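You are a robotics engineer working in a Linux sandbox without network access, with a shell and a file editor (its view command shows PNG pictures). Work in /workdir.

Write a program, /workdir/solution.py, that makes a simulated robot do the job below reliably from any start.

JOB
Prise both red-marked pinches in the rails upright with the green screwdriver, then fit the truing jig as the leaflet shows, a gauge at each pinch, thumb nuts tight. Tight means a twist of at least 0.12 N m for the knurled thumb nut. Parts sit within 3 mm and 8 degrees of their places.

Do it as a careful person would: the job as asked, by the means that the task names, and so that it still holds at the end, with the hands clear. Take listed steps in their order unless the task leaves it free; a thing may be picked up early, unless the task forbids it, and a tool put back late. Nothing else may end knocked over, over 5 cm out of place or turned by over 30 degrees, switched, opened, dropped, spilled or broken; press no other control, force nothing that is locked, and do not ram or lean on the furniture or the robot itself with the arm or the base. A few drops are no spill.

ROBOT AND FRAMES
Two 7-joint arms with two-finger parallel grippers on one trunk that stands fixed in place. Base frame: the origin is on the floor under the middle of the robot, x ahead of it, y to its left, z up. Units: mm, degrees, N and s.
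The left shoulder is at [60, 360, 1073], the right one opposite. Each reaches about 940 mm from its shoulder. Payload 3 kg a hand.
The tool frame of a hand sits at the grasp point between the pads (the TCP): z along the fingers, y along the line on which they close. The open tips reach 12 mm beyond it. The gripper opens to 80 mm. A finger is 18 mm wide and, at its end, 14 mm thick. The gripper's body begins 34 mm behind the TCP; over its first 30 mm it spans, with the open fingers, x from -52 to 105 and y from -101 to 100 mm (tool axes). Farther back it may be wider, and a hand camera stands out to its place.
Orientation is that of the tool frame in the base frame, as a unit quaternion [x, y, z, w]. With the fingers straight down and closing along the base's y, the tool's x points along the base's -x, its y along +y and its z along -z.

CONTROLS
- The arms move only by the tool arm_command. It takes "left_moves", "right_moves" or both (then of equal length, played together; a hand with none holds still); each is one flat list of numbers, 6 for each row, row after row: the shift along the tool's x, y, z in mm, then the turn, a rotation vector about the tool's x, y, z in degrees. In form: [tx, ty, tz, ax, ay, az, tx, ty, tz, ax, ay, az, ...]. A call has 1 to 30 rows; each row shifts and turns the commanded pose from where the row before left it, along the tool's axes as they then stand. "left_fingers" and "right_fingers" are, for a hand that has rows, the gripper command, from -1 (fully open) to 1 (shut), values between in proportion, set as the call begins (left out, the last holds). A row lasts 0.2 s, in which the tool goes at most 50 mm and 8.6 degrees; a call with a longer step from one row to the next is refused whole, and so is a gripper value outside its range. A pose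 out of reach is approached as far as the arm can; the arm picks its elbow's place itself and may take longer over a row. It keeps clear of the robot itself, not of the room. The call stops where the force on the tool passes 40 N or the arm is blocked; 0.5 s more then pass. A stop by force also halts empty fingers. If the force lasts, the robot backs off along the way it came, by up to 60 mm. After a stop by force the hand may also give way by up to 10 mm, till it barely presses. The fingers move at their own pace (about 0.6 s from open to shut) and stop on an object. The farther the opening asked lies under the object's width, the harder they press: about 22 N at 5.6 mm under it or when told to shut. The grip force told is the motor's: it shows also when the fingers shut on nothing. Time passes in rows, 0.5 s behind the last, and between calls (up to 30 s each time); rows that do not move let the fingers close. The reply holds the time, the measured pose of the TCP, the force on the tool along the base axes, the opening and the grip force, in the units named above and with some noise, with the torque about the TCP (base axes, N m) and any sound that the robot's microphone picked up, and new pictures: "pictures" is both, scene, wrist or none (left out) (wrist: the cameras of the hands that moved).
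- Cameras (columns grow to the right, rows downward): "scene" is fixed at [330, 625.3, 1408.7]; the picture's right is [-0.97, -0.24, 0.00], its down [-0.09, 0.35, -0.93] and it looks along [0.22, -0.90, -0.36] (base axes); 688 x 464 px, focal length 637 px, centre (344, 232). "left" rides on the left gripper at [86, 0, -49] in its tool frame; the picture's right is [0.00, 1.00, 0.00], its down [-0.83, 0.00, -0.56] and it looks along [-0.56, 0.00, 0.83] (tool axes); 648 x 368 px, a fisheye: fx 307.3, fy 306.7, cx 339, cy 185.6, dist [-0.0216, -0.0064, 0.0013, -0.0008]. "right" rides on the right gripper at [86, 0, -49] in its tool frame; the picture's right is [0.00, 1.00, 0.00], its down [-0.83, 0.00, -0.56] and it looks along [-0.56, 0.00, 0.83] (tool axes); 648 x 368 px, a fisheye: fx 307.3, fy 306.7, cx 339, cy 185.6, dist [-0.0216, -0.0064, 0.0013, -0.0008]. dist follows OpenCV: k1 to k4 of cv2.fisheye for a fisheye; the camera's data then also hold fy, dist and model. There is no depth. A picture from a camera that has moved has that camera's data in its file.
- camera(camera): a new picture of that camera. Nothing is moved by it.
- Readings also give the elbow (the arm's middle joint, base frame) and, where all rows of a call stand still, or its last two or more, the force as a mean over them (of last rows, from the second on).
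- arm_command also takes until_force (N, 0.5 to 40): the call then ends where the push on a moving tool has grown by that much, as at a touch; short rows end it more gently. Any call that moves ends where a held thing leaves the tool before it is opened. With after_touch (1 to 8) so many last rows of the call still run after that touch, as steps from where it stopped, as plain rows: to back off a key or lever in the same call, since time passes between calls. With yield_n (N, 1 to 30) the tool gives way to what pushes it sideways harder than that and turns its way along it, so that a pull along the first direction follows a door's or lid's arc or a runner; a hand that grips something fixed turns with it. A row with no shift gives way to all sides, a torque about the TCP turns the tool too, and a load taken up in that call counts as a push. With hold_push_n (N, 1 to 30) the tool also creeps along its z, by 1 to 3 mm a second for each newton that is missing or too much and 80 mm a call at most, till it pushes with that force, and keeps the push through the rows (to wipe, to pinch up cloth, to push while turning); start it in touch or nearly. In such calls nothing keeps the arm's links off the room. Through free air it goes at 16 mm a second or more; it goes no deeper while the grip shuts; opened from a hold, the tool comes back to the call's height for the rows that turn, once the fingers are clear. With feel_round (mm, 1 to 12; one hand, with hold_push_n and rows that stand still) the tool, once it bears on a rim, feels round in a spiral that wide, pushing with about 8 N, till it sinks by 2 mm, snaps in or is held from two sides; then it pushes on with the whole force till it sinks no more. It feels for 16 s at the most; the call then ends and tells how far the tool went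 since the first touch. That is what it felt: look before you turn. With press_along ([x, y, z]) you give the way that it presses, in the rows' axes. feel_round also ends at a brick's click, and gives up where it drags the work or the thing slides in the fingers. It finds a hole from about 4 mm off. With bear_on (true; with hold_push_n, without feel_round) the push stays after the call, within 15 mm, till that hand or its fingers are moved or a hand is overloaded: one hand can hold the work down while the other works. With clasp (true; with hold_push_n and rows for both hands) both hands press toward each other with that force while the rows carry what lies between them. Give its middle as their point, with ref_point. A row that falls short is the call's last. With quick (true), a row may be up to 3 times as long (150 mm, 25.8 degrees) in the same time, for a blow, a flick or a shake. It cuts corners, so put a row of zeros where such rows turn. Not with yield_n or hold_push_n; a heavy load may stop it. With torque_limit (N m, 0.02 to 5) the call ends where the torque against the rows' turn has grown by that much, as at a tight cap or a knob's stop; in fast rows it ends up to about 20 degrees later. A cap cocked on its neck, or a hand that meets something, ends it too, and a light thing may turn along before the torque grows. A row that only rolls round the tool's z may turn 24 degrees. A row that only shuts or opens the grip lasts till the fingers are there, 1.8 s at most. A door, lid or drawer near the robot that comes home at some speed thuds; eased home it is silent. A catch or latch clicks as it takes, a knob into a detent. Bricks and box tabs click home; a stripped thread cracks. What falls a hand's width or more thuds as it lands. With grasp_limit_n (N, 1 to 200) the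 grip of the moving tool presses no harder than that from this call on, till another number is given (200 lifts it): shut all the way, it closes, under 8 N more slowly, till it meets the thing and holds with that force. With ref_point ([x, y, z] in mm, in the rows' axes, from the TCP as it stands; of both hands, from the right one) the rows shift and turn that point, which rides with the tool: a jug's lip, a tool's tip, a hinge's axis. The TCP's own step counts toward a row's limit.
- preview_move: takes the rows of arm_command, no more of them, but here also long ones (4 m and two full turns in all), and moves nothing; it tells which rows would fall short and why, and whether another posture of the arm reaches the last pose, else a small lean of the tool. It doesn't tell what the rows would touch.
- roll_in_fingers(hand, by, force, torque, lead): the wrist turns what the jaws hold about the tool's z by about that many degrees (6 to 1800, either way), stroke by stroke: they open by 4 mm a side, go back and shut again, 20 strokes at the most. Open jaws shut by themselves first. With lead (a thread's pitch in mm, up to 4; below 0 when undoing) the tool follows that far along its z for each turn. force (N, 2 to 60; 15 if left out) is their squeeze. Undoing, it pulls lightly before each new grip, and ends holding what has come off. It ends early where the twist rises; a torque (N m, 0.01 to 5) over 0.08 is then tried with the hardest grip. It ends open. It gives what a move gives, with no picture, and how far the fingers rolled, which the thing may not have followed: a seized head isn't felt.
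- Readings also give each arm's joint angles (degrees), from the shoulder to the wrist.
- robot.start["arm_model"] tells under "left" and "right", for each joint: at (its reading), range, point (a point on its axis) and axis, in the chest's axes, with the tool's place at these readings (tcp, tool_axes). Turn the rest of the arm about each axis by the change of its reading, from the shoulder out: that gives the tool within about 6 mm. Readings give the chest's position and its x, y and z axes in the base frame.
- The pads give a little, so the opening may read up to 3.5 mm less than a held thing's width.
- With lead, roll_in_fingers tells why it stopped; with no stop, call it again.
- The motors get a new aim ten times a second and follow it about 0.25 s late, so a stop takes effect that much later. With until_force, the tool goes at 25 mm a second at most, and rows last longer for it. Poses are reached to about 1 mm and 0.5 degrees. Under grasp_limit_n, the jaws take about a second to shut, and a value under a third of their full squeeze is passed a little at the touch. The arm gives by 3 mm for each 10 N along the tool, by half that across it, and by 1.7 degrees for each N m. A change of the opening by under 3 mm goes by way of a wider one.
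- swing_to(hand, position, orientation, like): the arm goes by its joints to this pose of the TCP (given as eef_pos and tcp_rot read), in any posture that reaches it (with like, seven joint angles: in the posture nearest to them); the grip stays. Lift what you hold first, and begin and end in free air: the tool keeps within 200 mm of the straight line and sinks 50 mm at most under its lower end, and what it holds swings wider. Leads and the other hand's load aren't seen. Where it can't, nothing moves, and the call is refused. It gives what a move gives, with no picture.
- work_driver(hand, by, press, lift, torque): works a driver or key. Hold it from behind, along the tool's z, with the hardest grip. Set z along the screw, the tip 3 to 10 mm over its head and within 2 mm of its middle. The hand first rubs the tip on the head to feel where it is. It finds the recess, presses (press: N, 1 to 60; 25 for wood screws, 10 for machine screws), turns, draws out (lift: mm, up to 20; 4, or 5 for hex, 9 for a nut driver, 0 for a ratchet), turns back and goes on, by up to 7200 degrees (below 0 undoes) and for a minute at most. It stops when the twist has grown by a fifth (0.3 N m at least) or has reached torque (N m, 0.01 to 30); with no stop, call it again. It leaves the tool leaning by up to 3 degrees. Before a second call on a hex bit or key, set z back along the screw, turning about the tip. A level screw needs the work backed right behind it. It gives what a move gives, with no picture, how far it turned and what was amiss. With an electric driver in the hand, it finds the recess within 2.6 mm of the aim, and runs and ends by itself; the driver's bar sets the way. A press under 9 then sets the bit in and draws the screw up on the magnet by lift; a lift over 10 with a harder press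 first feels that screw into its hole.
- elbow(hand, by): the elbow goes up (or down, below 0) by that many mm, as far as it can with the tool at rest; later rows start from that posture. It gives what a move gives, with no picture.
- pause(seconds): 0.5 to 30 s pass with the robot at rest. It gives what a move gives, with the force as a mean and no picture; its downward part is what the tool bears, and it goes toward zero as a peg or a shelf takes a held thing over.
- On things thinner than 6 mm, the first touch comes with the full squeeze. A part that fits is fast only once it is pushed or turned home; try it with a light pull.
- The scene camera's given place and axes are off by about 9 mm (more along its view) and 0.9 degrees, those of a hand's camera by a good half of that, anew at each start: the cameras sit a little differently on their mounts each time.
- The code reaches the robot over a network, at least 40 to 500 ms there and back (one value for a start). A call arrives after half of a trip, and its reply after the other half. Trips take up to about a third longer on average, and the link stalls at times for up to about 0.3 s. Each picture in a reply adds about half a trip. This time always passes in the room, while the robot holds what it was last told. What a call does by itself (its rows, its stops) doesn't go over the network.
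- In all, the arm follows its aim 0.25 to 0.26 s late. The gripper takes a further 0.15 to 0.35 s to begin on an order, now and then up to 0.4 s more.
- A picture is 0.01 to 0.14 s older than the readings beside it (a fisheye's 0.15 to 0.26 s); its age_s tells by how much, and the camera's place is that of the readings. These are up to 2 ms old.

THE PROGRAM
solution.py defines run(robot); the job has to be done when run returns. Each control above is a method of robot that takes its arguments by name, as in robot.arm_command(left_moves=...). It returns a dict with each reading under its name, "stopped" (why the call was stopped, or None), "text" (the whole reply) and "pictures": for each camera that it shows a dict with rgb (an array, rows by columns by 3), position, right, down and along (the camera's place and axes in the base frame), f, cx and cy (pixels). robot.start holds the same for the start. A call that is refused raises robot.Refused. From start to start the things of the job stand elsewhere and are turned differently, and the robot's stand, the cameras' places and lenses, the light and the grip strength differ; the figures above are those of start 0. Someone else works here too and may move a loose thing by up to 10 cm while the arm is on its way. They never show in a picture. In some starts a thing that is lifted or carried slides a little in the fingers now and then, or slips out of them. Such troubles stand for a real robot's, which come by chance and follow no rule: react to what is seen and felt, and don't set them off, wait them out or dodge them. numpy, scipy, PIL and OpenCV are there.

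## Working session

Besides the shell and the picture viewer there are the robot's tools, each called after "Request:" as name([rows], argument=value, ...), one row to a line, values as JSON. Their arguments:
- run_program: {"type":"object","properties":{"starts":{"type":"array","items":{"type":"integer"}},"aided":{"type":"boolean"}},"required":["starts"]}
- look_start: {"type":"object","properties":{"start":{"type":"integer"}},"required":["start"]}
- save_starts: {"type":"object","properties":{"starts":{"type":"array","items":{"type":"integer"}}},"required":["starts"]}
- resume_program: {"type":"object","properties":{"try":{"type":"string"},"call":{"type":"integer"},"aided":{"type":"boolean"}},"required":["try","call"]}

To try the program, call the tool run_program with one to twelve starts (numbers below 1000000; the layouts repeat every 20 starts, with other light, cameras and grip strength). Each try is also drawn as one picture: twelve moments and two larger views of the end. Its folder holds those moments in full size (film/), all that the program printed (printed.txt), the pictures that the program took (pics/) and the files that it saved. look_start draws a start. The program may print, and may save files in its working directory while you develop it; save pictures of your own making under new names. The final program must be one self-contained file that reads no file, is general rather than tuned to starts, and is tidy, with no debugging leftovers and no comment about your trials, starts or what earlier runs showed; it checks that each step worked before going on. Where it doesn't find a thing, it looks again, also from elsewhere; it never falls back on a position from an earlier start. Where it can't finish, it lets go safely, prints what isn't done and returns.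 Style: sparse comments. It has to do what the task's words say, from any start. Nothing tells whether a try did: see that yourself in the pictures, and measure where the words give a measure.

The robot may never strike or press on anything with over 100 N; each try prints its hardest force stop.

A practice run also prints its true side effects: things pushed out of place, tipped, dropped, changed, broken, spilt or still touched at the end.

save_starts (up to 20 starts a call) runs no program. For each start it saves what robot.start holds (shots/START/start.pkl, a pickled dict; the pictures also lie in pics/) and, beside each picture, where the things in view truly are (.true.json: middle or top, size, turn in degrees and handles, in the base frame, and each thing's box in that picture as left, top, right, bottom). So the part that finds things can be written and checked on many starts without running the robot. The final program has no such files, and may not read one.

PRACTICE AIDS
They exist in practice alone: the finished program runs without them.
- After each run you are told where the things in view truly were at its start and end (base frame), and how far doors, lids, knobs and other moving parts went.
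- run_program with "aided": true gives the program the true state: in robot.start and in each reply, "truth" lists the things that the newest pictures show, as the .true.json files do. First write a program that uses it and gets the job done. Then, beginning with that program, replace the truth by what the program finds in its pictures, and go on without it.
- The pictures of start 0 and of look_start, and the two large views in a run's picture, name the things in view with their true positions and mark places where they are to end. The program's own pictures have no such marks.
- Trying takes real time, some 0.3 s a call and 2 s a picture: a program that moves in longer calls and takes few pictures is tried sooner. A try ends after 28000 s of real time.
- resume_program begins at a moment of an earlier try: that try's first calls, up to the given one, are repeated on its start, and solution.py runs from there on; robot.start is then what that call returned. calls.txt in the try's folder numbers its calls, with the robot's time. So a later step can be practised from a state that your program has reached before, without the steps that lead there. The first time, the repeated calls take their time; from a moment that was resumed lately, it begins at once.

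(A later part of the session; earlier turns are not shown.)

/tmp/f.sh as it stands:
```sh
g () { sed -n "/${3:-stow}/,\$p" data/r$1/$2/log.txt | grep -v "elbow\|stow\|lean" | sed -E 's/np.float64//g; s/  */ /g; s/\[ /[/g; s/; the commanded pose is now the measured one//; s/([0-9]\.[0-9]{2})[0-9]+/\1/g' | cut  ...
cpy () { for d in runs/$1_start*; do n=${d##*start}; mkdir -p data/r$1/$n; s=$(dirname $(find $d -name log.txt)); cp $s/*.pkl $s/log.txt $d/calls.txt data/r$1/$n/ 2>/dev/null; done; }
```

```bash
cd /workdir; cat src/i_bench.py src/c_space.py
```

```text
# ---------------------------------------------------------------- getting about and looking

# For the left arm: the point on the plate to aim at, the hand's yaw, pitch and roll, and the distance.
CALIBRATION_VIEWS = [(30, 80, 30, -10, 0, 200), (-60, 120, 0, 10, -25, 260), (-60, -80, -60, -10, -25, 230),
                     (-60, 0, -150, -20, 0, 200), (-30, 120, -150, 45, 0, 230), (-60, -120, -200, 34, 25, 230)]


def view_turn(ray, yaw):
    """The hand's turn at this yaw that has the camera look against the ray, if there is one."""
    forward, aside, up = ray @ turn(Z, yaw)
    pitch = 26 + math.degrees(math.atan2(forward, up))
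    return hand_turn(yaw, min(pitch, 40)) if abs(aside) < 0.55 and -55 < pitch < 57 else None


def find_plate(shot):
    """The plate as one camera sees it, by its known size: score and pose."""
    places, turns = grid(steps(300, 750, 12), steps(-300, 250, 12), [0]), yaw_turns(steps(-30, 30, 10))
    return best_fit(SHAPES['plate'].search(places + z * Z, turns, [shot], [6, 6, 10, 0, 0, 4], 2, 3)
                    for z in shot.tool.p[2] - steps(250, 410, 20))


class Bench(Site):
    def __init__(self, robot):
        super().__init__()
        self.arms = self.left, self.right = Arm(robot, 'left'), Arm(robot, 'right')
        self.surveyed, self.last_seen = False, {}
        self.failed, self.used_spots = [], []

    def failures(self, tool):
        """How often the hand has failed at about this pose."""
        return sum(np.linalg.norm(tool([20 * X, 20 * Y]) - past([20 * X, 20 * Y])) < 8 for past in self.failed)

    def visits(self, spots):
        """How often a part has lately been laid down near the spots."""
        return sum(np.linalg.norm((spots - used)[..., :2], axis=-1) < 20 for used in self.used_spots[-3:])

    def other(self, arm):
        return self.right if arm is self.left else self.left

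    def space(self, arm=None, without=None):
        """The obstacles, with the hand that isn't the given arm's. Till the survey is over, all stay well above."""
        points = [self.points(without)] + ([self.other(arm).points()] if arm else [])
        return Space(np.vstack(points), self.floor + (0 if self.surveyed else 45), self.plate.p[1] + WALL)

    def routes(self, arm, goal):
        """Clear ways to the goal: straight up, across, perhaps nearer to the robot, and straight down."""
        space, ends = self.space(arm), (arm.tool, goal)
        lowest, farthest = min(end.p[2] for end in ends), max(end.p[0] for end in ends)
        for rise, pull in sorted(grid([0, 30, 60, 100, 150, 210, 280, 340], [0, 90, 180]), key=sum):
            raised = [end.shifted(Z * max(0, lowest + rise - end.p[2])) for end in ends]
            stops = [raised[0], *[end.shifted(X * min(0, farthest - pull - end.p[0])) for end in raised], raised[1]]
            path = [pose for a, b in zip(stops, stops[1:]) for pose in arm.between(a, b, 20, 8)]
            if all(arm.strain(pose) < 1.15 and arm.gap(space, pose, 14) >= 14 for pose in path[::-1]):
                stops = [b for a, b in zip([ends[0]] + stops, stops + [goal]) if not np.allclose(a([X, Y]), b([X, Y]))]
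                if arm.manages(space, arm.through(stops)):
                    yield stops

    def travel(self, arm, goal):
        """Tells whether the hand got to the goal; None if the arm has no way there."""
        arm.raise_elbow()
        for stops in itertools.islice(self.routes(arm, goal), 5):
            if not stops or arm.reaches(stops):
                stopped = stops and arm.follow(stops, still=3, step=30 if arm.load else 45)
                if not stopped or 'blocked' not in stopped:
                    return bool(not stopped and np.linalg.norm(arm.tool.p - goal.p) < 12)
                break
        note('no route', arm.side, goal.p - self.plate.p, arm.split(goal)[0][3:], round(arm.strain(goal), 2), arm.read('joint angles'))
        return None

    def unwind(self, arm):
        """Lifts the hand clear of everything, and swings the arm back to its first posture."""
        if arm.load and arm.load.kind is DRIVER:
            return False
        above = arm.tool.shifted(Z * max(0, arm.rest.p[2] - arm.tool.p[2]))
        if not any(self.travel(arm, above.shifted(share * (arm.rest.p - above.p))) for share in (0, 0.25, 0.5)):
            arm.follow([above], step=20)
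        if arm.tool.p[2] < arm.rest.p[2] - 60:
            return False
        if not arm.load and arm.swing_to(arm.rest):
            note('unwind', arm.side, arm.read('joint angles'))
            return True
        # With the upper arm upright, the shoulder's joints can turn back while the hand hardly moves.
        if np.linalg.norm(self.other(arm).tool.p - arm.upright.p) > 400:
            arm.follow([arm.upright], step=30)
            if arm.swing_to(arm.upright):
                note('unwind upright', arm.side, arm.read('joint angles'))
                return True
        note('unwind last', arm.side, arm.read('joint angles'), arm.reading['stopped'])
        return arm.swing_to(arm.rest)

    def go(self, arm, goal):
        arrived = self.travel(arm, goal)
        return self.unwind(arm) and self.travel(arm, goal) if arrived is None else arrived

    def park(self, arm):
        if np.linalg.norm(arm.tool.p - arm.rest.p) > 20 and not self.go(arm, arm.rest):
            arm.follow([arm.tool.shifted(Z * max(0, arm.rest.p[2] - arm.tool.p[2])), arm.rest], step=20)

    def use(self, arm):
        self.park(self.other(arm))
        if arm.wound and not arm.load:
            self.unwind(arm)
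        return arm

    def nearer_arm(self, point):
        return self.left if point[1] > 60 else self.right

    def look(self, arm, point, taken=(), slants=(28,), distances=(150, 200), without=None):
        """A picture of the point, from another side than those taken, or None."""
        space, blockers, now = self.space(arm), self.space(arm, without), arm.split(arm.tool)[0][6]
        options = []
        for rank, slant in enumerate(slants):
            for ray in [turn(Z, a) @ turn(Y, slant) @ Z for a in range(0, 360, 30 if slant else 360)]:
                cost = rank + 6 * (1 - blockers.line_gap(point + 20 * ray, point + distances[0] * ray, 14) / 14)
                cost += sum(6 * ramp(unit(shot.eye.p - point) @ ray, 0.65, 0.95) for shot in taken)
                for yaw, distance in grid(now + np.arange(-180, 180, 30), distances):
                    R = view_turn(ray, yaw)
                    if R is not None:
                        tool = Pose(point + distance * ray - R @ LENS, R)
                        options.append((cost + distance / 50 + arm.effort(tool), tool))
        tools = (tool for _, tool in sorted(options, key=lambda option: option[0]))
        free = (tool for tool in tools if arm.strain(tool) < 0.95 and arm.gap(space, tool, 15, 80) >= 15)
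        for count, tool in enumerate(itertools.islice(free, 7)):
            if (self.go if count == 3 else self.travel)(arm, tool):
                return arm.shoot()

    def looks(self, arm, point, count, taken=(), **how):
        shots = list(taken)
        for _ in range(count):
            shots += filter(None, [self.look(arm, point, shots, **how)])
        return shots

    def overview(self):
        """Finds the plate, the leaflet and the stand roughly, from high above."""
        for x, y, pitch in ((370, 0, 15), (400, 120, 0), (300, -120, 25)):
            shots = []
            for arm, side in ((self.right, -260), (self.left, 130)):
                if arm is self.left or y:
                    self.other(arm).follow([self.other(arm).rest])
                arm.follow([Pose([arm.shoulder[0] + x, side + y, arm.rest.p[2]], hand_turn(0, pitch))], still=3)
                shots.append(arm.shoot())
            (_, second), (score, self.fixed['plate']) = (find_plate(shot) for shot in shots)
            turns = self.plate.R @ yaw_turns(steps(-20, 20, 5))
            behind = self.on_mat(steps(50, 230, 8), steps(-150, 150, 12))
            around = self.on_mat(steps(-140, 300, 8), steps(-350, 320, 8))
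            scores = [score, self.locate('leaflet', behind, turns, shots[1:]),
                      self.locate('stand', around, self.plate.R[None], shots[1:])]
            note('overview', np.round(scores, 2), self.plate.p, second.p)
            if min(scores) > 0 and np.linalg.norm(second.p - self.plate.p) < 40:
                self.fixed['driver'] = self.fixed['stand'] @ STOWED
                return shots
        raise Trouble('the plate, the leaflet and the screwdriver were not all found')

    def on_mat(self, xs, ys):
        return self.plate(grid(xs, ys, [MAT]))

    def locate(self, name, places, turns, shots):
        score, self.fixed[name] = SHAPES[name].search(places, turns, shots, [6, 6, 0, 0, 0, 4])
        return score

    def relocate(self, name, shots, doubt):
        pose = Pose([*self.fixed[name].p[:2], self.floor], self.fixed[name].R)
        score, self.fixed[name] = SHAPES[name].refine(pose, shots, [doubt, doubt, 0, 0, 0, doubt / 3])
        note('relocate', name, round(score, 2), self.plate.local(self.fixed[name].p), round(heading(self.fixed[name].R[:, 0]), 1))
        return score

    def locate_board(self, shots):
        places = self.on_mat(steps(-80, 220, 10), steps(-300, 250, 10))
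        self.locate('board', places, self.plate.R @ yaw_turns(steps(-20, 20, 10)), shots)

    def check_board(self, shots):
        for _ in range(2):
            if self.relocate('board', best_views(self, shots, self.fixed['board'](BOARD[2] * Z), 5, 70), 5) > 0.25:
                return
            self.locate_board(shots)
        raise Trouble('the parts board was not found')

    def calibrate(self, arm, shots):
        """Adds views of the plate to the shots, and fits the plate and the cameras to them."""
        for attempt in range(3):
            for x, y, yaw, pitch, roll, distance in CALIBRATION_VIEWS:
                R = turn(Z, (yaw + 15 * attempt) * arm.sign) @ turn(X, roll * arm.sign) @ hand_turn(0, pitch)
                tool = Pose(self.plate([x, y * arm.sign, 0]) - R @ (GAZE * distance + LENS), R)
                if arm.gap(self.space(arm), tool, 20) >= 20 and self.go(arm, tool):
                    shots.append(arm.shoot())
            stripes, good = calibrate([shot for shot in shots if shot.arm is arm or shot.arm.mount.any()], self.plate)
            note('calibrate', arm.side, good, stripes.p, heading(stripes.R[:, 0]), arm.mount)
            if good:
                correction = stripes.shifted(-0.8 * Z) @ self.plate.inverse()
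                self.fixed = {name: correction @ pose for name, pose in self.fixed.items()}
                return balance_colours(arm, shots, self.plate)
        raise Trouble('the %s camera could not be calibrated on the plate' % arm.side)

    def sweep(self, arms, spots, **how):
        """Pictures from above of all the spots that are nearer to one of these arms."""
        shots = []
        for arm in arms:
            left = [spot for spot in spots if self.nearer_arm(spot) is arm]
            while left:
                spot = left.pop(np.argmin(np.linalg.norm(np.array(left) - arm.tool.p, axis=1)))
                shots += self.looks(self.use(arm), spot, 1, **{'slants': (0, 20), 'distances': (210, 260), **how})
        return shots

    def survey(self):
        """Finds the fixed things exactly, and the parts."""
        shots = self.overview()
        self.calibrate(self.left, shots)
        self.locate('tray', self.on_mat(steps(0, 160, 5), steps(-100, 60, 5)), self.plate.R[None], shots[1:])
        self.locate_board(shots[:2])
        views = self.looks(self.left, self.fixed['stand'](110 * Z), 3, slants=(40,), distances=(230, 280))
        self.relocate('stand', views, 5)
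        self.relocate('leaflet', shots[1:], 5)
        self.fixed['driver'] = self.fixed['stand'] @ STOWED
        shots += self.sweep([self.left], self.spots(125, 40))
        self.calibrate(self.use(self.right), shots)
        shots += self.sweep([self.right], self.spots(125, 40))
        self.relocate('stand', views, 1)
        self.relocate('leaflet', shots, 2)
        self.relocate('tray', shots, 3)
        self.check_board(shots)
        self.fixed['driver'], self.surveyed = self.fixed['stand'] @ STOWED, True
        find_parts(self, shots, KINDS, self.spots(2.2))
        report(self, shots)
        for kind in KINDS:
            if self.lacks(kind):
                self.follow_suspects(kind)

    def inspect(self, arm, part):
        """Looks at a part closely and renews its pose; forgets it if it isn't there."""
        plain = slope(part.up) < 3 and part.margin > 0.1
        shots = self.looks(self.use(arm), part.pose.p, 2 if plain else 3, without=part)
        if len(shots) < 2:
            return True
        seen = fit_part(self, part.kind, part.pose.p, shots, 6 if plain else 9)
        score, pose = part.kind.shape.refine(part.pose, shots, [1, 1, 1, 2, 2, 2])
        if score > seen.score + 0.15 and self.misfit(Part(part.kind, pose)) < 2:
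            seen = Part(part.kind, pose, score)
        part.seated = seen.seated = part.seated and np.linalg.norm((seen.pose.p - part.pose.p)[:2]) < 5
        note('inspect', part.kind.name, arm.side, self.plate.local(seen.pose.p), round(slope(seen.pose.R[:, 2])), round(seen.score, 2), check(seen, shots))
        if seen.margin < 0.04 * part.misses - 0.02 or contested(self, seen, shots, part):
            note('  forget', keep(shots, 'forget', part.pose))
            self.parts.remove(part)
            self.dismissed.append(part)
            return False
        part.steady = part.steady + 1 if np.linalg.norm(seen.pose.p - part.pose.p) < 3 else 0
        flipped = part.kind.round and seen.pose.R[:, 2] @ part.pose.R[:, 2] < 0
        part.pose, part.score = seen.pose @ FLIP if flipped else seen.pose, seen.score
        return True

    def follow_suspects(self, kind):
        """Looks closely at the likeliest of the doubtful finds; tells whether one was a part."""
        suspects = sorted((part for part in self.suspects if part.kind is kind), key=lambda part: -part.margin)
        self.suspects = [part for part in self.suspects if part.kind is not kind]
        known = lambda part: any(other.kind is kind and clash(part, other) for other in self.parts)
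        for part in itertools.islice((part for part in suspects if not known(part) and not self.dismissals(part)), 4):
            self.parts.append(part)
            if self.inspect(self.nearer_arm(part.pose.p), part):
                return True
        return False

    def pick_out(self, kind, shots, spots):
        """Tells whether the shots, or a closer look, show one more part of this kind."""
        count = len(self.parts)
        find_parts(self, shots, [kind], spots)
        note('search', kind.name, len(shots), [(self.plate.local(p.pose.p), round(p.score, 2)) for p in self.parts[count:] + self.suspects], keep(shots, 'search', self.plate))
        return len(self.parts) > count or self.follow_suspects(kind)

    def search_round(self, kind, point):
        near = lambda P, limit: P[np.linalg.norm((P - point)[:, :2], axis=1) < limit]
        point = np.r_[point[:2], self.level(point)]
        shots = self.looks(self.use(self.nearer_arm(point)), point, 3, distances=(210, 260))
        if self.pick_out(kind, shots, near(self.spots(2.2), 110)):
            return True
        shots += self.sweep(self.arms, near(self.spots(90, 20), 130))
        return self.pick_out(kind, shots, near(self.spots(2.2), 220))

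    def search(self, kind):
        if self.follow_suspects(kind):
            return
        for slant, step in ((0, 110), (25, 110), (40, 90)):
            shots = self.sweep(self.arms, self.spots(step, 20), slants=(slant, 20))
            self.check_board(shots)
            if self.pick_out(kind, shots, self.spots(2.2)):
                return
            self.dismissed = []
        raise Trouble('a %s was not found' % kind.name)


# ---------------------------------------------------------------- free space

def box_points(low, high, step):
    P = grid(*[steps(a, b, step) for a, b in zip(low, high)])
    return P[((P == low) | (P == high)).any(1)]


def drum_points(radius, low, high, step=2.5):
    return np.vstack([spokes(int(2 * np.pi * r / step) + 4) * r + Z * z for z in steps(low, high, step)
                      for r in (steps(radius, 1, step) if z in (low, high) else [radius])])


def box_distance(P, low, high):
    q = np.maximum(low - P, P - high)
    return np.linalg.norm(np.maximum(q, 0), axis=-1) + np.minimum(q.max(-1), 0)


# The hand as boxes in the tool frame; a finger's y counts from its pad.
FINGER = np.array([([-9, 0, -6], [9, 14, 12]), ([-10, 0, -16], [10, 20, -6]), ([-10.5, 0, -36], [10.5, 27, -16])])
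BODY = np.array([([-33, -101, -100], [33, 101, -34]), ([-52, -45, -100], [33, 45, -45]),
                 ([33, -12, -100], [75, 12, -45]), ([62, -20, -75], [84, 20, -35]), ([62, -20, -75], [97, 20, -44]),
                 ([62, -20, -75], [105, 20, -55]), ([-50, -55, -270], [55, 55, -100])], float)
CORNERS = grid([0, 1], [0, 1], [0, 1])


def finger_boxes(opening, closed=None):
    """The room that the fingers sweep between the two openings."""
    boxes = FINGER + np.outer([opening if closed is None else closed, opening], Y) / 2
    return np.vstack([boxes, np.sort(boxes * [1, -1, 1], axis=1)])


class Space:
    """Points on the obstacles, over a floor and left of a wall."""

    def __init__(self, points, floor, wall):
        self.points, self.floor, self.wall = points, floor, wall

    def within(self, low, high):
        P = self.points
        for k in (2, 1, 0):
            P = P[(P[:, k] > low[k]) & (P[:, k] < high[k])]
        return Space(P, self.floor, self.wall)

    def gap(self, pose, boxes, limit):
        """How far the boxes, set at the pose, stay from everything, up to the limit."""
        ends = pose(boxes[:, CORNERS, [0, 1, 2]].reshape(-1, 3))
        low, high = ends.min(0), ends.max(0)
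        P = pose.local(self.within(low - limit, high + limit).points)
        gaps = [box_distance(P, *box).min(initial=limit) for box in boxes]
        return min(low[2] - self.floor, low[1] - self.wall, *gaps)

    def finger_gap(self, tool, boxes):
        """Like gap, but the tips may come nearer to what is under them than to what is beside them."""
        below = self.gap(tool, boxes, 6)
        return min(4 * below, self.gap(tool.shifted(4 * Z), boxes, 6)) if below > 0 else below

    def line_gap(self, a, b, limit):
        P = self.within(np.minimum(a, b) - limit, np.maximum(a, b) + limit).points - a
        along = np.clip(P @ (b - a) / ((b - a) @ (b - a)), 0, 1)
        return np.linalg.norm(P - np.outer(along, b - a), axis=1).min(initial=limit)

    def forearm_gap(self, wrist, elbow, axis, limit):
        """The forearm bulges to one side of the wrist."""
        gaps = [self.line_gap(end, (wrist + elbow) / 2, 60 + limit) - 60 for end in (wrist, wrist - 80 * axis)]
        return min(*gaps, wrist[1] - self.wall - 100)
```

```bash
cd /workdir; cat src/j_grasp.py; . /tmp/f.sh; cat data/r029/126/log.txt | cut -c1-200 | head -120
```

```text
# ---------------------------------------------------------------- planning grasps

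PITCHES = np.arange(-40, 63)
Grasp = collections.namedtuple('Grasp', 'cost arm tool width opening direct')


def set_down_costs(part, up):
    """For each of PITCHES, the cost of laying the part down and its tilt at rest; up is in the tool frame."""
    level = np.sin(np.radians(PITCHES)) * up[0] - np.cos(np.radians(PITCHES)) * up[2]
    tilt = np.degrees(np.arccos(np.clip(level if part.sided else np.abs(level), -1, 1)))
    steep = np.maximum(0, np.maximum(PITCHES - 45, -26 - PITCHES))
    if part.kind is DRIVER:
        return (90 - tilt) / 5 + steep / 3, 0 * tilt
    limits, care = ((6, 128), 6) if part.kind is GAUGE else ((45, 116), 15)
    rest = 90 * np.digitize(tilt, limits)
    return rest / 5 + np.abs(tilt - rest) / care + steep / (8 if part.sided else 3) + np.abs(PITCHES) / 100, rest


def closings(part):
    """The lines on which the fingers can close: direction, whether it suits fitting, play across it, and cost."""
    R, x = part.pose.R, part.kind.half[0]
    if part.kind.round:
        first = unit(np.cross(Z, R[:, 2])) if slope(R[:, 2]) > 1 else Y
        lines = [(turn(R[:, 2], a) @ first, True, 5, 0) for a in range(0, 180, 15)] + [(R[:, 2], False, 5, 0)]
    else:
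        lines = [(R[:, 1], True, x / 2, 0), (R[:, 0], False, 4, 3 * (x > 30)), (R[:, 2], False, x / 3, 2)]
        lines += [(turn(Z, a) @ R[:, 0], False, 2, 5) for a in (-28, -14, 14, 28) if part.kind is GAUGE]
    return [(s * line, *rest) for line, *rest in lines for s in (1, -1) if abs(line[2]) < 0.55]


def attitudes(part):
    """The hand's turns for picking the part, each with its cost, the play and whether it can be fitted so."""
    up = part.up
    for y, proper, play, extra in closings(part):
        z = unit(y * y[2] - Z)
        level = np.c_[np.cross(y, z), y, z]
        square = -math.degrees(math.atan2(up @ level[:, 0], -up @ z))
        for pitch in [square] * (-30 < square < 50) + [0, -10, 10, -20, 20, -28, 30, 40, 48] + [-35, 55] * part.sided:
            R = level @ turn(Y, pitch)
            direct = proper and -up @ R[:, 2] > 0.9995 and up[2] > 0.975
            cost = extra + slope(R[:, 2]) / 40 + (0 if direct else 4 + set_down_costs(part, up @ R)[0].min())
            yield cost, R, play, direct


def placings(kind, place):
    """The poses in which a part is right at its place, as a hand might bring it."""
    yaws = [0, 180] + [a + b for a in (0, 180) for b in (-30, -15, 15, 30)] * kind.round
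    return [place @ Pose([0, 0, 0], turn(Z, yaw)) for yaw in yaws]


def finger_places(bench, close, part, R, play, centred):
    """Where the fingers fit round the part at this turn of the hand: cost, pose, width and opening, the best first."""
    _, y, z = (part.kind.cloud @ part.pose.R.T @ R).T
    width, middle = np.ptp(y), (y.max() + y.min()) / 2
    lip = -max(z[side * y > (side * y).max() - 0.3].min() for side in (-1, 1))
    shallowest = max(11.5, 8 + lip)
    deepest = np.clip(14.2 - (part.kind.body @ part.pose.R.T @ R[:, 2]).max(), 5, 9.5)
    places = []
    for aside in (0, 0.5, -0.5, 1, -1):
        for depth, spare in itertools.product(steps(shallowest, deepest, 1.2), (6, 12)):
            tool, opening = Pose(part.pose.p - R @ [aside * play, -middle, depth], R), min(80, width + spare)
            gap = close.finger_gap(tool, finger_boxes(opening, width))
            if gap > 0.6:
                cost = 1.5 * abs(aside) + 0.5 * (depth - deepest) + 1.5 * np.clip(depth - shallowest + 2, 0, 2)
                cost += 1.5 * max(0, 4 - gap) + 1.5 * (spare < 12) + 4 * (centred and aside != 0)
                places.append((cost + 4 * bench.failures(tool), tool, width, opening))
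            elif spare == 6:
                break
        if places and min(place[0] for place in places) < 0.75:
            break
    return sorted(places, key=lambda place: place[0])


def plan_grasp(bench, part, place=None):
    """The best way to pick the part, if possible such that it can go straight to the place."""
    middle, centred = part.pose.p, part.kind is NUT
    space = bench.space(without=part)
    close = space.within(middle - 50 - part.kind.half[0], middle + 50 + part.kind.half[0])
    options, best = [], Grasp(60, *[None] * 5)
    for arm in bench.arms:
        reaches = place is not None and arm.strain(Pose(place.p + 40 * Z, hand_turn(-45 * arm.sign))) < 0.8
        for cost, R, play, direct in attitudes(part):
            tool = Pose(middle - 8 * R[:, 2], R)
            if arm.strain(tool) < 0.95:
                cost += arm.effort(tool) + 4 * (direct and not reaches)
                options.append((cost, arm, R, play, direct and reaches))
    for cost, arm, R, play, direct in sorted(options, key=lambda option: option[0]):
        if cost > best.cost:
            break
        for extra, tool, width, opening in finger_places(bench, close, part, R, play, centred and direct)[:4]:
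            room = cost + extra < best.cost and space.gap(tool, BODY, 12)
            total = cost + extra + (12 - room) / 5
            if room > 3 and total < best.cost and arm.gap(space, tool.shifted(-42 * R[:, 2]), 6, opening) >= 6:
                off_centre = centred and abs(tool.local(middle)[0]) > 1
                best = Grasp(total, arm, tool, width, opening, direct and not off_centre)
    return best if best.arm else None


def slides(bench, part):
    """The shifts along which the part can be drawn over its support, those that end with most room first."""
    P, middle = part.points(), part.pose.p
    points = bench.space(without=part).within(middle - 250, middle + 250).points
    base = bench.level(middle)
    low = cKDTree(points[(points[:, 2] > base + 2.5) & (points[:, 2] < P[:, 2].max()), :2].tolist() + [[0, 0]])
    tall = cKDTree(points[points[:, 2] > base + 50, :2].tolist() + [[0, 0]])
    outline = cv2.convexHull(np.float32(P[:, :2]))[:, 0]
    outline = np.vstack(np.linspace(outline, np.roll(outline, 1, 0), 8))
    room = lambda shift: low.query(outline + shift[:2])[0].min()
    least, options = min(2.0, room(np.zeros(3)) - 0.3), []
    for direction in spokes(36):
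        for length in range(3, 85, 3):
            shift = length * direction
            if room(shift) < least or length > 12 and room(shift) < 1.2 or bench.level(middle + shift) != base:
                break
            if length > 15 and length % 12 == 0:
                ring = middle + shift + spokes(12) * (part.kind.half[0] + 10)
                for_fingers = low.query(ring[:, :2])[0].reshape(2, 6).min(0).max()
                gain = min(room(shift), 25) + min(for_fingers, 15) + min(tall.query((middle + shift)[:2])[0], 130) / 8
                options.append((length / 12 - gain + 12 * bench.visits(middle + shift), shift))
    return [shift for _, shift in sorted(options, key=lambda option: option[0])]


def plan_drag(bench, part):
    """An arm, the pose of its shut fingertips on top of the part, and the shift that draws the part into the open."""
    space, P, middle = bench.space(without=part), part.points(), part.pose.p
    close, tips = space.within(middle - 150, middle + 150), finger_boxes(0)
    touches = []
    for yaw, pitch, x, y in grid(range(0, 360, 15), [0, 15, -15, 30], [0, -6, 6], [0, -6, 6, -11, 11]):
        R = hand_turn(yaw, pitch)
        tool = Pose(middle - R @ [x - 9 * np.sign(pitch), y, 12], R)
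        L = tool.local(P)
        under = (np.abs(L[:, :2]) < [10, 15]).all(1)
        tool = tool.shifted(R[:, 2] * (L[under, 2].min(initial=12) - 12))
        cost = abs(pitch) / 10 + math.hypot(x, y) / 4 + 4 * bench.failures(tool)
        touches += [(cost + arm.effort(tool), arm, tool) for arm in bench.arms if arm.strain(tool) < 0.9]
    touches = (touch for touch in sorted(touches, key=lambda touch: touch[0]) if close.gap(touch[2], tips, 2) > 1.5)
    touches = list(itertools.islice((touch for touch in touches if touch[1].gap(space, touch[2], 2, 0) > 1.5), 25))
    for shift in slides(bench, part)[:25]:
        for _, arm, tool in touches:
            if all(close.gap(tool.shifted(shift * t), tips, 2) > 1 for t in steps(1, 0, 0.15)):
                if arm.gap(space, tool.shifted(shift), 2, 0) > 1:
                    return arm, tool, shift
    return None


def free_spots(bench, kind):
    """Places for laying a part down, each with a cost that falls with the room round it."""
    spots, points = bench.spots(12, 20), bench.points()
    feet = bench.level(spots[:, None] + spokes(8) * (kind.half[0] + 4))
    spots, room = spots[np.ptp(feet, axis=1) < 1], []
    spots = spots[np.argsort(spots[:, 2])]
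    for level in np.unique(spots[:, 2]):
        higher = cKDTree(points[(points[:, 2] > level + 2) & (points[:, 2] < level + 70), :2])
        room.extend(higher.query(spots[spots[:, 2] == level, :2])[0] - kind.half[0])
    room, (x, y, _) = np.array(room), bench.plate.local(spots).T
    cost = np.maximum(0, 35 - room) / 6 + np.hypot(x + 80, y) / 100 + 2 * (spots[:, 2] > bench.floor + 1)
    cost += np.maximum(0, 130 - cKDTree(points[points[:, 2] > bench.floor + 65, :2]).query(spots[:, :2])[0]) / 15
    cost += 1.5 * bench.visits(spots)
    free = (room > 4) & ((np.abs(x) > 55) | (np.abs(y) > 100))
    return spots[free], cost[free]


def next_pick_cost(bench, space, part, pose, tilt):
    """What it will cost to pick a part that is let go at the pose and comes to rest at this tilt."""
    kind, rested = part.kind, copy.copy(part)
    rested.pose = pose
    R = swing(rested.up, {0: Z, 90: unit(rested.up * [1, 1, 0]), 180: -Z}[tilt]) @ pose.R
    rested.pose = Pose([*pose.p[:2], bench.level(pose.p) - (kind.cloud @ R[2]).min()], R)
    for cost, R, _, _ in sorted(attitudes(rested), key=lambda attitude: attitude[0]):
        tool = Pose(rested.pose.p - 6 * R[:, 2], R)
        if min(arm.strain(tool) for arm in bench.arms) < 0.8 and space.gap(tool, BODY, 5) >= 5:
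            return cost
    return 60


def plan_set_down(bench, arm):
    """Hand poses that lay the held part down nearly upright, not pointing over the bench's edge; the best first."""
    part, held, space = arm.load, arm.load.pose, bench.space(arm)
    costs, tilts_at_rest = set_down_costs(part, held.R[:, 2])
    scale = np.c_[np.arange(len(costs)), 0 * PITCHES]
    spread, finest = peaks(scale, -costs, -99, 7, 8), peaks(scale, -costs, -99, 0, 6 * (part.kind is GAUGE))
    choices = {k for k, _ in [*spread, *finest]}
    fingers = finger_boxes(min(80, arm.opening + 14), arm.opening)
    spots, spot_costs = free_spots(bench, part.kind)
    options = []
    for level in np.unique(spots[:, 2]):
        on = spots[:, 2] == level
        for spot in peaks(spots[on], -spot_costs[on], -99, 30, 12):
            near, spot_cost = space.within(spot - 300, spot + 300), spot_costs[(spots == spot).all(1)][0]
            for yaw, k in itertools.product(range(0, 360, 45), choices):
                R = hand_turn(yaw, PITCHES[k])
                P = held(part.kind.cloud) @ R.T
                tool = Pose(spot - np.r_[P[:, :2].mean(0), P[:, 2].min()], R)
                if (np.abs(bench.fixed['tray'].local(P + tool.p)[:, :2]) < TRAY[:2]).all():
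                    beyond = np.abs(bench.fixed['tray'].local(spot + 200 * R[:, 2])[:2]) - TRAY[:2]
                    cost = costs[k] + spot_cost + arm.effort(tool) + max(0, *beyond) / 25
                    options.append((cost, tool, tilts_at_rest[k], near, (*spot, yaw)))
    plans = {}
    for cost, tool, tilt, near, key in sorted(options, key=lambda option: option[0]):
        if len(plans) > 5 and cost + 4 * (tilt > 0) > min(plan[0] for plan in plans.values()):
            break
        if key not in plans and arm.strain(tool) < 0.9 and near.gap(tool, BODY, 3) >= 3:
            if near.finger_gap(tool.shifted(0.7 * Z), fingers) > 2.5:
                plans[key] = cost + next_pick_cost(bench, near, part, tool @ held, tilt), tool
    return [tool for _, tool in sorted(plans.values(), key=lambda plan: plan[0])]
   5 overview [0.8 0.7 0.3] [434.9  -1.7 969.1] [436.8  -3.1 960.8]
  15 elbow left [ -63.  459. 1359.] [ -78.5  412.1 1364.1] [ 18.9 -41.6  -2.2 149.7  25.7  75.9   7.8] None
  29 elbow left [ -39.1  389.1 1382.9] [ -17.8  404.7 1386.6] [ 44.5 -29.1  15.8 148.7 -42.1  65.  -71.2] None
  34 calibrate left True [439.9   0.6 972.7] 0.09782000780322299 [ 0.   1.8 -2.4 -0.4  0.3  0. ]
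  44 elbow left [  58.4  458.1 1384.6] [  40.6  373.6 1400.7] [  12.9  -18.6   -6.2  116.1    9.1   90.2 -125.5] None
  50 relocate stand 0.32 [ 30.4 224.8 -12. ] 2.0
  50 relocate leaflet -0.03 [ 99.4 -26.  -12. ] -0.2
  50 elbow left [-101.3  352.7 1357. ] [ -89.8  399.6 1364.2] [ 17.  -42.5   4.2 138.    7.3  80.7 -53. ] None
  83 elbow right [   9.6 -293.9 1388.8] [  21.4 -310.3 1392.2] [  1.3 -18.1  39.4 133.1   2.2  57.9  68.4] None
  99 elbow right [ -47.6 -381.1 1380.6] [ -23.7 -398.2 1389.6] [ 40.9 -29.3  18.4 148.  -40.8  64.2 -73. ] None
 104 calibrate right True [439.9   0.3 972.3] 0.04216043453073224 [-1.5  2.7 -0.9 -0.2  0.9  0.3]
 139 relocate stand 0.33 [ 30.1 225.2 -12. ] 3.7
 139 relocate leaflet -0.13 [ 99.  -17.9 -12. ] -0.0
 139 relocate tray -0.31 [ 80.5 -20.  -12. ] 0.0
 139 relocate board 0.69 [ -22.3 -238.   -12. ] 0.1
 139 parts 11 shots 30
 139     bridge [-62.8 227.3  -7.5] 0 0.75 TRUE[ 0.1 -0.6 -0. ] t0 
 139     roller [ 59.2 -40.8  -0.3] 22 0.55 TRUE[-0.1 -0.6  0.8] t23 
 139     roller [  59.6 -100.1   -0.6] 22 0.52 TRUE[ 0.4 -0.3  1.1] t23 
 139     thumb nut [  90.1 -336.5   -4.5] 0 0.55 TRUE[ 0.8 -0.9 -0. ] t0 
 139     gauge [  39.4 -202.7   14. ] 0 0.28 TRUE[ 0.6 -0.6 -0. ] t0 
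 139     thumb nut [  -0.1 -202.9   14.5] 0 0.41 TRUE[ 0.1 -0.5 -0. ] t0 
 139     gauge [ 150.4 -301.5    8. ] 0 0.59 TRUE[ 0.5 -1.  -0. ] t0 
 139     spacer [-71.9 156.3  -8. ] 0 0.72 TRUE[ 0.2 -0.6  0.5] t0 
 139     spacer [  82.7 -262.8   -8. ] 0 0.61 TRUE[ 0.2 -0.6  0.5] t0 
 139     spacer [ -92.3 -341.9   -8. ] 0 0.55 TRUE[ 0.2 -0.4  0.5] t0 
 139     spacer [ -60.2 -140.8   -8. ] 0 0.61 TRUE[ 0.2 -0.5  0.5] t0 
 176 inspect spacer right [ -59.8 -141.1   -7.5] 2 0.57 TRUE[-0.2 -0.2 -0. ] t0
 176   grasp right 4.2 [-2.1  0.3  0.  66.7] [-5.   0.   9.5] 31.961734456206035 True
 185   hover 0.66 [-0.3 -0.2  0. ]
 196   picked 0.5 18.8 [-4.2 -0.  10.2] 
 199 !! right stopped in row 10 (right hand): the held thing left the tool; the commanded pose is now the measured one [ 403.3  -42.1 1048.9] [ 27.1 -12.4  15.2 135.3   3.6  57.3  20.5]
 199   lost it
 209 search spacer 3 [(array([ -34.8, -145.5,   -2.4]), 0.26)] 
 221 inspect spacer right [ -26.5 -148.9   -2. ] 90 0.06 TRUE[ 109.5 -114.4   -5.5] t0
 221   forget 
 240 search spacer 10 [(array([  10.1, -116.7,   13.9]), 0.33), (array([  13.9, -118.5,    7.9]), 0.18), (array([ -7.5, 118.7,  10. ]), 0.13), (array([   8. , -124.2,   10. ]), 0.12)] 
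 255 inspect spacer right [  10.5 -117.1   12.5] 78 0.07 TRUE[  72.5 -146.2  -20. ] t0
 255   forget 
 275 inspect spacer left [ -1.6 118.8  10. ] 90 -0.28 TRUE[-70.2  36.9 -17.5] t0
 275   forget 
 289   sits spacer 0.01 [ 0.2  0.2 33. ] 6.7 TRUE[-49.1 155.4 -44.5] t0
 293 elbow left [-106.1  294.4 1346.6] [-104.9  295.5 1345.2] [-18.1 -47.7   7.3 125.2   5.7 102.1 -12.1] None
 298 elbow left [ -72.   275.5 1359.6] [ -34.6  351.3 1384.1] [ 12.3 -30.1  20.  150.7  10.4  56.9  23.9] None
 305 inspect spacer left [-72.  156.2  -7.5] 1 0.71 TRUE[ 0.3 -0.5 -0. ] t0
 305   grasp left 0.8 [  0.6  -0.7   0.  -90. ] [0.  0.  9.5] 32.05278093905013 True
 312   hover 0.53 [ 0.3 -0.   0. ]
 327   picked 0.3 18.6 [-0.3  0.   9.9] 
 332   load 0.17 [0.3 0.  0. ] TRUE[-0.8  0.  -0.3] t1
 342   down 26.6 of 47.0 [ 0.5 -0.3]
 349   feel 6.7 [ 1.  -0.3]
 350 !! left stopped in row 4 (left hand): the force on the tool passed its limit at 54 N (the readings are from after the  [418.1   0.  992.2] [  40.5   -1.     4.6  132.2    0.4   49.  -135.2]
 351 !! left stopped in row 2 (left hand): the force on the tool passed its limit at 40 N (the readings are from after the  [418.1   0.  992.2] [  40.4   -1.     4.7  132.2    0.3   49.  -135.2]
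 355 !! left stopped in row 2 (left hand): the force on the tool passed its limit at 42 N (the readings are from after the  [418.1   0.  992.2] [  40.3   -1.     4.8  132.2    0.3   49.  -135.2]
 356 !! left stopped in row 2 (left hand): the force on the tool passed its limit at 40 N (the readings are from after the  [418.    0.  992.2] [  40.2   -1.     4.9  132.2    0.3   48.9 -135.2]
 357 !! left stopped in row 2 (left hand): the force on the tool passed its limit at 42 N (the readings are from after the  [418.    0.  992.3] [  40.1   -1.1    5.   132.2    0.3   48.9 -135.2]
 359 !! left stopped in row 2 (left hand): the force on the tool passed its limit at 43 N (the readings are from after the  [418.    0.  992.3] [  40.    -1.1    5.1  132.2    0.3   48.9 -135.2]
 360 !! left stopped in row 2 (left hand): the force on the tool passed its limit at 43 N (the readings are from after the  [418.    0.  992.3] [  39.9   -1.1    5.2  132.2    0.3   48.9 -135.2]
 361 !! left stopped in row 2 (left hand): the force on the tool passed its limit at 45 N (the readings are from after the  [418.    0.  992.3] [  39.8   -1.1    5.3  132.2    0.3   48.9 -135.2]
 361 Traceback (most recent call last):
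  File "solution.py", line 2257, in run
    to_do[0][1]()
    ~~~~~~~~~~~^^
  File "solution.py", line 2355, in <lambda>
    yield 'fitting a ' + kind.name, lambda kind=kind, place=place: fit(bench, kind, bench.plate @ place)
                                                                   ~~~^^^^^^^^^^^^^^^^^^^^^^^^^^^^^^^^^^
  File "solution.py", line 1904, in fit
    elif move(bench, min(blockers or loose, key=distance), place):
         ~~~~^^^^^^^^^^^^^^^^^^^^^^^^^^^^^^^^^^^^^^^^^^^^^^^^^^^^
  File "solution.py", line 1875, in move
    set_down(bench, arm)
    ~~~~~~~~^^^^^^^^^^^^
  File "solution.py", line 1717, in set_down
    raise Trouble('there was no free place for the %s' % arm.load.kind.name)
<run_path>.Trouble: there was no free place for the spacer

 365 !! left stopped in row 2 (left hand): the force on the tool passed its limit at 40 N (the readings are from after the  [418.    0.  992.4] [  39.7   -1.1    5.4  132.2    0.3   48.9 -135.2]
 366 !! left stopped in row 3 (left hand): the force on the tool passed its limit at 43 N (the readings are from after the  [418.    0.  992.4] [  39.6   -1.1    5.5  132.2    0.3   48.9 -135.2]
 367 !! left stopped in row 3 (left hand): the force on the tool passed its limit at 54 N (the readings are from after the  [418.    0.  992.4] [  39.5   -1.1    5.6  132.2    0.3   49.  -135.2]
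 369 !! left stopped in row 3 (left hand): the force on the tool passed its limit at 58 N (the readings are from after the  [418.    0.  992.5] [  39.3   -1.     5.8  132.2    0.4   49.1 -135.2]
 370 !! left stopped in row 2 (left hand): the force on the tool passed its limit at 44 N (the readings are from after the  [418.    0.  992.5] [  39.2   -1.1    5.9  132.2    0.4   49.  -135.2]
 372 !! left stopped in row 2 (left hand): the force on the tool passed its limit at 44 N (the readings are from after the  [418.    0.  992.5] [  39.1   -1.1    6.   132.2    0.4   49.  -135.2]
 374 !! left stopped in row 2 (left hand): the force on the tool passed its limit at 45 N (the readings are from after the  [417.9   0.  992.6] [  39.    -1.1    6.1  132.2    0.3   49.  -135.2]
 375 !! left stopped in row 3 (left hand): the force on the tool passed its limit at 51 N (the readings are from after the  [417.9   0.  992.6] [  38.9   -1.1    6.2  132.2    0.3   49.  -135.2]
 385 inspect spacer right [  82.8 -263.1   -8. ] 0 0.58 TRUE[ 0.1 -0.3  0.5] t0
 385   grasp right 1.1 [  0.   0.   0. 180.] [0.  0.  9.5] 31.964498706051618 True
 388 !! left stopped in row 2 (left hand): the force on the tool passed its limit at 55 N (the readings are from after the  [417.7  -0.  992.9] [  38.8   -1.1    6.4  132.2    0.3   49.  -135.1]
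 389 !! left stopped in row 3 (left hand): the force on the tool passed its limit at 62 N (the readings are from after the  [417.6  -0.  993. ] [  38.6   -1.1    6.5  132.2    0.3   49.  -135.1]
 395   hover 0.65 [-0.6  0.1  0. ]
 407   picked -0.8 19.1 [-0.9 -0.   8.7] 
 407 no route right [-22.1  -0.   75.7] [ -0.    0.1   0.  180. ] 0 [  18.5   -8.8   -6.5  136.8   -1.3   52.  -167.2]
 412 unwind last right [  18.9  -12.9   -6.3   98.9   -1.5   94.  -167.4] None
 412 no route right [-22.1  -0.   75.7] [ -0.    0.1   0.  180. ] 0 [ -7.2 -47.4   1.5 125.6   1.2 101.8  -6.3]
 412 no route right [-98.7 268.   25.7] [0. 0. 0. 0.] 0.39 [ -7.2 -47.4   1.5 125.6   1.2 101.8  -6.3]
 412 unwind last right [ -7.2 -47.4   1.5 125.6   1.2 101.8  -6.3] None
 412 no route right [-98.7 268.   25.7] [0. 0. 0. 0.] 0.39 [ -7.3 -47.4   1.5 125.6   1.3 101.8  -5.9]
 430   set down [  44.8 -284.8   11.3] 0 0 [ 0.2 -0.8  0.3]
 436 !! left stopped in row 2 (left hand): the force on the tool passed its limit at 63 N (the readings are from after the  [417.2  -0.  993.7] [  38.4   -1.2    6.7  132.2    0.5   49.2 -135.2]
 437 !! left stopped in row 3 (left hand): the force on the tool passed its limit at 45 N (the readings are from after the  [417.2  -0.  993.7] [  38.3   -1.2    6.8  132.2    0.5   49.2 -135.1]
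 444 inspect spacer right [  44.5 -284.8   11. ] 0 0.56 TRUE[0.5 0.4 0.5] t0
 444   grasp right 0.7 [  0.   0.   0. -30.] [0.  0.  9.5] 31.970101225308134 True
 448 !! left stopped in row 2 (left hand): the force on the tool passed its limit at 58 N (the readings are from after the  [417.1  -0.  994. ] [  38.2   -1.2    6.9  132.1    0.6   49.3 -135.1]
 449 !! left stopped in row 2 (left hand): the force on the tool passed its limit at 46 N (the readings are from after the  [417.1  -0.  994. ] [  38.1   -1.2    7.   132.2    0.5   49.2 -135.1]
 454   hover 0.48 [0.1 0.1 0. ]
 468   picked 0.6 18.9 [ 0.9  0.  10. ] 
 468 no route right [-23.8  -0.   77. ] [ -0.    0.3   0.  180. ] 0 [ -4.8 -18.6  14.5 143.5   5.7  54.3  35.7]
 473 unwind last right [ -5.1 -21.6  11.8 106.6   4.4  94.1  36.4] None
 473 no route right [-23.8  -0.   77. ] [ -0.    0.3   0.  180. ] 0 [ -4.1 -47.3  -0.1 125.6   0.  101.8  -4. ]
 473 no route right [-96.9 268.   27. ] [0. 0. 0. 0.] 0.4 [ -4.1 -47.3  -0.1 125.6   0.  101.8  -4. ]
 483 unwind last right [ -4.  -47.4  -0.1 125.6   0.  101.8  -4. ] None
 483 no route right [-96.9 268.   27. ] [0. 0. 0. 0.] 0.4 [ -4.  -47.4  -0.1 125.6   0.  101.8  -4. ]
 483 no route right [-97.2 268.6  27. ] [ 0.  0.  0. 45.] 0.4 [ -4.  -47.4  -0.1 125.6   0.  101.8  -4. ]
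 485 unwind last right [ -4.  -47.4  -0.1 125.6   0.  101.8  -4. ] None
 485 no route right [-97.2 268.6  27. ] [ 0.  0.  0. 45.] 0.4 [ -4.  -47.4  -0.1 125.6   0.  101.8  -4. ]
 494   set down [ -25.5 -237.    11.9] 0 0 [ 1.2 -1.1  0.9]
 500 !! left stopped in row 2 (left hand): the force on the tool passed its limit at 67 N (the readings are from after the  [417.    0.  994.8] [  37.9   -1.3    7.2  132.1    0.6   49.5 -135.2]
 501 !! left stopped in row 3 (left hand): the force on the tool passed its limit at 62 N (the readings are from after the  [416.9   0.  994.8] [  37.8   -1.3    7.4  132.     0.8   49.6 -135.1]
 507 inspect spacer right [ -25.7 -237.    11.6] 1 0.63 TRUE[ 0.7 -0.3 -0.2] t0
 507   grasp right 1.0 [0. 0. 0. 0.] [ 0.  -0.   9.5] 32.023352284574244 True
 510 !! left stopped in row 2 (left hand): the force on the tool passed its limit at 44 N (the readings are from after the  [416.8   0.  995. ] [  37.7   -1.3    7.5  132.1    0.7   49.6 -134.9]
```

```bash
cd /workdir; ls runs | tail -8; ls runs/029_start126 runs/029_start126/*; sed -n 1,60p src/g_things.py
```

```text
027_start124
028_start122
028_start124
028_start138
029_start124
029_start126
029_start138
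029_start147
runs/029_start126/calls.txt
runs/029_start126/film.png
runs/029_start126/forget002.pkl
runs/029_start126/forget004.pkl
runs/029_start126/forget005.pkl
runs/029_start126/log.txt
runs/029_start126/printed.txt
runs/029_start126/search001.pkl
runs/029_start126/search003.pkl
runs/029_start126/solution.py

runs/029_start126:
calls.txt
film
film.png
forget002.pkl
forget004.pkl
forget005.pkl
log.txt
pics
printed.txt
search001.pkl
search003.pkl
solution.py

runs/029_start126/film:
00_0s.png
01_29s.png
02_55s.png
03_96s.png
04_121s.png
05_182s.png
06_230s.png
07_294s.png
08_367s.png
09_482s.png
10_595s.png
11_703s.png

runs/029_start126/pics:
000_left.json
000_left.png
000_right.json
000_right.png
000_scene.json
000_scene.png
002_right.json
002_right.png
006_left.json
006_left.png
010_left.json
010_left.png
013_left.json
013_left.png
018_left.json
018_left.png
021_left.json
021_left.png
025_left.json
025_left.png
029_left.json
029_left.png
033_left.json
033_left.png
037_left.json
037_left.png
042_left.json
042_left.png
047_left.json
047_left.png
050_left.json
050_left.png
055_left.json
055_left.png
058_left.json
058_left.png
062_left.json
062_left.png
065_left.json
065_left.png
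071_right.json
071_right.png
076_right.json
076_right.png
079_right.json
079_right.png
083_right.json
083_right.png
086_right.json
086_right.png
091_right.json
091_right.png
095_right.json
095_right.png
098_right.json
098_right.png
102_right.json
102_right.png
105_right.json
105_right.png
109_right.json
109_right.png
112_right.json
112_right.png
116_right.json
116_right.png
119_right.json
119_right.png
123_right.json
123_right.png
126_right.json
126_right.png
130_right.json
130_right.png
133_right.json
133_right.png
138_right.json
138_right.png
149_right.json
149_right.png
153_right.json
153_right.png
156_right.json
156_right.png
159_right.json
159_right.png
163_right.json
163_right.png
166_right.json
166_right.png
169_right.json
169_right.png
172_right.json
172_right.png
176_right.json
176_right.png
179_right.json
179_right.png
182_right.json
182_right.png
185_right.json
185_right.png
188_right.json
188_right.png
192_right.json
192_right.png
195_right.json
195_right.png
198_right.json
198_right.png
204_left.json
204_left.png
207_left.json
207_left.png
210_left.json
210_left.png
216_right.json
216_right.png
219_right.json
219_right.png
226_left.json
226_left.png
230_left.json
230_left.png
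235_left.json
235_left.png
247_left.json
247_left.png
290_right.json
290_right.png
293_right.json
293_right.png
301_right.json
301_right.png
325_right.json
325_right.png
328_right.json
328_right.png
336_right.json
336_right.png
365_right.json
365_right.png
369_right.json
369_right.png
376_right.json
376_right.png
442_right.json
442_right.png
446_right.json
446_right.png
453_right.json
453_right.png


# ---------------------------------------------------------------- the things of the job
# The plate's frame has its origin on top of the plate, midway between the studs, and y along the rails.

MAT, WALL = -12.0, -580.0
RAIL_TOP = 17.5
STUD_TOP = 47.0
STUDS = np.array([[-23.0, 0, 0], [23.0, 0, 0]])
PINCH = 85.0
PITCH, TIGHT = 1.25, 0.2
NUT_GRIP = 8.5
BOARD = np.array([85.0, 68.0, 19.0])
TRAY = np.array([222.0, 332.0, 10.5])
POST = np.array([19.0, 19.0, 108.0])
DRIVER_LENGTH, SHAFT_LENGTH, HANDLE_MIDDLE = 205.0, 100.0, 155.0


def halo(shape, colour, half, z, gap, step):
    """Samples round a rectangle where its colour should have ended."""
    P = box_points([-half[0] - gap, -half[1] - gap, z], [half[0] + gap, half[1] + gap, z], step)
    shape.face(colour, P[(np.abs(P[:, :2]) > half[:2]).any(1)], Z, -1)


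def plate_shape():
    shape = Shape()
    shape.box([-45, -140, MAT], [45, 140, 0], 25, 'blue', -Z, 300)
    shape.faces.clear()
    shape.face('blue', grid([-38, 38], steps(-135, 135, 20), [0]), Z)
    shape.face('blue', grid([-22, 22], [-135, 135], [0]), Z, 3)
    halo(shape, 'blue', np.array([45, 140]), MAT, 10, 20)
    return shape


def board_shape():
    shape = Shape()
    shape.box(BOARD * [-1, -1, 0], BOARD, 12, 'wood', -Z, 25)
    halo(shape, 'wood', BOARD, BOARD[2], 20, 30)
    return shape


def tray_shape():
    shape = Shape()
    for k, s in itertools.product((0, 1), (-1, 1)):
        out, along = np.eye(3)[k] * s, np.eye(3)[1 - k]
        P = out * TRAY[k] + np.outer(steps(-TRAY[1 - k], TRAY[1 - k], 15), along)
        shape.line(P, along, -out, -out)
        shape.line(P + 8 * out + TRAY[2] * Z, along, Z, Z)
        shape.face('green', P + 4 * out + TRAY[2] * Z, Z)
    return shape


def leaflet_sheet(up, across):
    u = grid(up, across)
    return np.c_[u[:, 0] * 193 / 328, u[:, 1], u[:, 0] * 265 / 328]


def leaflet_shape():
    """The sheet on its easel; the origin is the middle of its foot."""
    shape, rise = Shape(), leaflet_sheet([1.0], [0.0])[0]
```

```bash
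cd /workdir; grep -n "" data/r029/126/calls.txt | awk -F'[ \t]+' '{print}' | sed -n '1,3p'; grep -n -E " 3(3[0-9]|4[0-9]|5[0-6])\.[0-9]" data/r029/126/calls.txt | cut -c1-260 | head -50; cat dev/debug.py
```

```text
1:1 1.6 s arm_command
2:2 2.0 s camera
3:3 4.0 s arm_command
215:215 332.9 s arm_command
216:216 333.1 s camera
217:217 335.0 s arm_command
218:218 336.2 s arm_command
219:219 337.5 s arm_command
220:220 338.8 s arm_command
221:221 340.1 s arm_command
222:222 342.5 s arm_command
223:223 347.9 s arm_command
224:224 349.1 s arm_command
225:225 350.5 s arm_command
226:226 350.7 s preview_move
227:227 351.8 s arm_command
228:228 353.9 s preview_move
229:229 355.0 s arm_command
230:230 355.3 s preview_move
231:231 356.3 s arm_command
232:232 356.6 s preview_move


import pickle, time
np.set_printoptions(suppress=True, precision=1, linewidth=250, legacy='1.25')
STATE = {}
NAMES = {'spacer': SPACER, 'ball roller': ROLLER, 'knurled thumb nut': NUT, 'groove gauge': GAUGE, 'roller bridge': BRIDGE, 'green flat screwdriver': DRIVER}
_shoot, _run, _init, _command = Arm.shoot, run, Bench.__init__, Arm.command


def shoot(self):
    reply = self.robot.camera(camera=self.side)
    shot = Shot(reply['pictures'][self.side], self)
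    shot.truth = reply.get('truth') or []
    STATE['n'] = STATE.get('n', 0) + 1
    STATE['calls'] = STATE.get('calls', 0) + 1
    return shot


def command(self, rows, **options):
    stopped = _command(self, rows, **options)
    STATE['t'] = self.reading['time_s']
    if STATE['t'] > 3200:
        raise SystemExit('time cap')
    if stopped and not any(k in options for k in ('until_force', 'feel_round')) or stopped and 'limit' in stopped:
        note('!!', self.side, stopped[:110], self.tool.p, self.read('joint angles'))
    return stopped


def init(self, robot):
    _init(self, robot)
    STATE['bench'] = self


Arm.shoot, Bench.__init__, Arm.command = shoot, init, command


def note(*words):
    with open('log.txt', 'a') as f:
        print('%4d' % STATE.get('t', 0), *words, file=f)


def check(part, shots):
    T = [t for s in shots for t in s.truth if NAMES.get(t['name']) is part.kind]
    if not T:
        return ''
    c = part.pose([0, 0, -6.5] if part.kind is GAUGE else [0, 0, 0])
    t = min(T, key=lambda t: np.linalg.norm(c - t['centre']))
    return 'TRUE%s t%d' % (np.array(t['centre']) - c, t['tilt'])


def report(bench, shots):
    note('parts', len(bench.parts), 'shots', len(shots))
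    for p in bench.parts + bench.suspects:
        note('   ', p.kind.name, bench.plate.local(p.pose.p), round(slope(p.pose.R[:, 2])), round(p.score, 2), check(p, shots), '?' * (p in bench.suspects))
    if len(bench.parts) < 11:
        keep(shots, 'survey', bench.plate)


def keep(shots, tag, pose):
    b = STATE['bench']
    STATE['k'] = STATE.get('k', 0) + 1
    data = [(dict(s.lens, rgb=cv2.imencode('.png', s.rgb)[1]), s.arm.side, s.arm.mount, s.arm.balance, s.opening, s.truth) for s in shots]
    pickle.dump((data, (pose.p, pose.R), dict({n: (p.p, p.R) for n, p in b.fixed.items()}, parts=[(p.kind.name, p.pose.p, p.pose.R, p.fitted) for p in b.parts])), open('%s%03d.pkl' % (tag, STATE['k']), 'wb'))
    return ''


def flaps(shots):
    return {t['name'][:4]: t['now'] for s in shots for t in s.truth if 'pinched' in t['name']}


def moment(arm):
    F, T = arm.read('contact_force') + [0, 0, 1.2], arm.read('wrist_torque')
    return 'M %.2f F %.1f' % ((T + np.cross(arm.tool.p - arm.held.p, F) / 1000)[1], F @ arm.held.R[:, 2])


def run(robot):
    t = time.time()
    try:
        _run(robot)
    except SystemExit:
        print('time cap')
    finally:
        note('end: real %d s, cpu %d s, %d pictures' % (time.time() - t, time.process_time(), STATE.get('n', 0)))
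```

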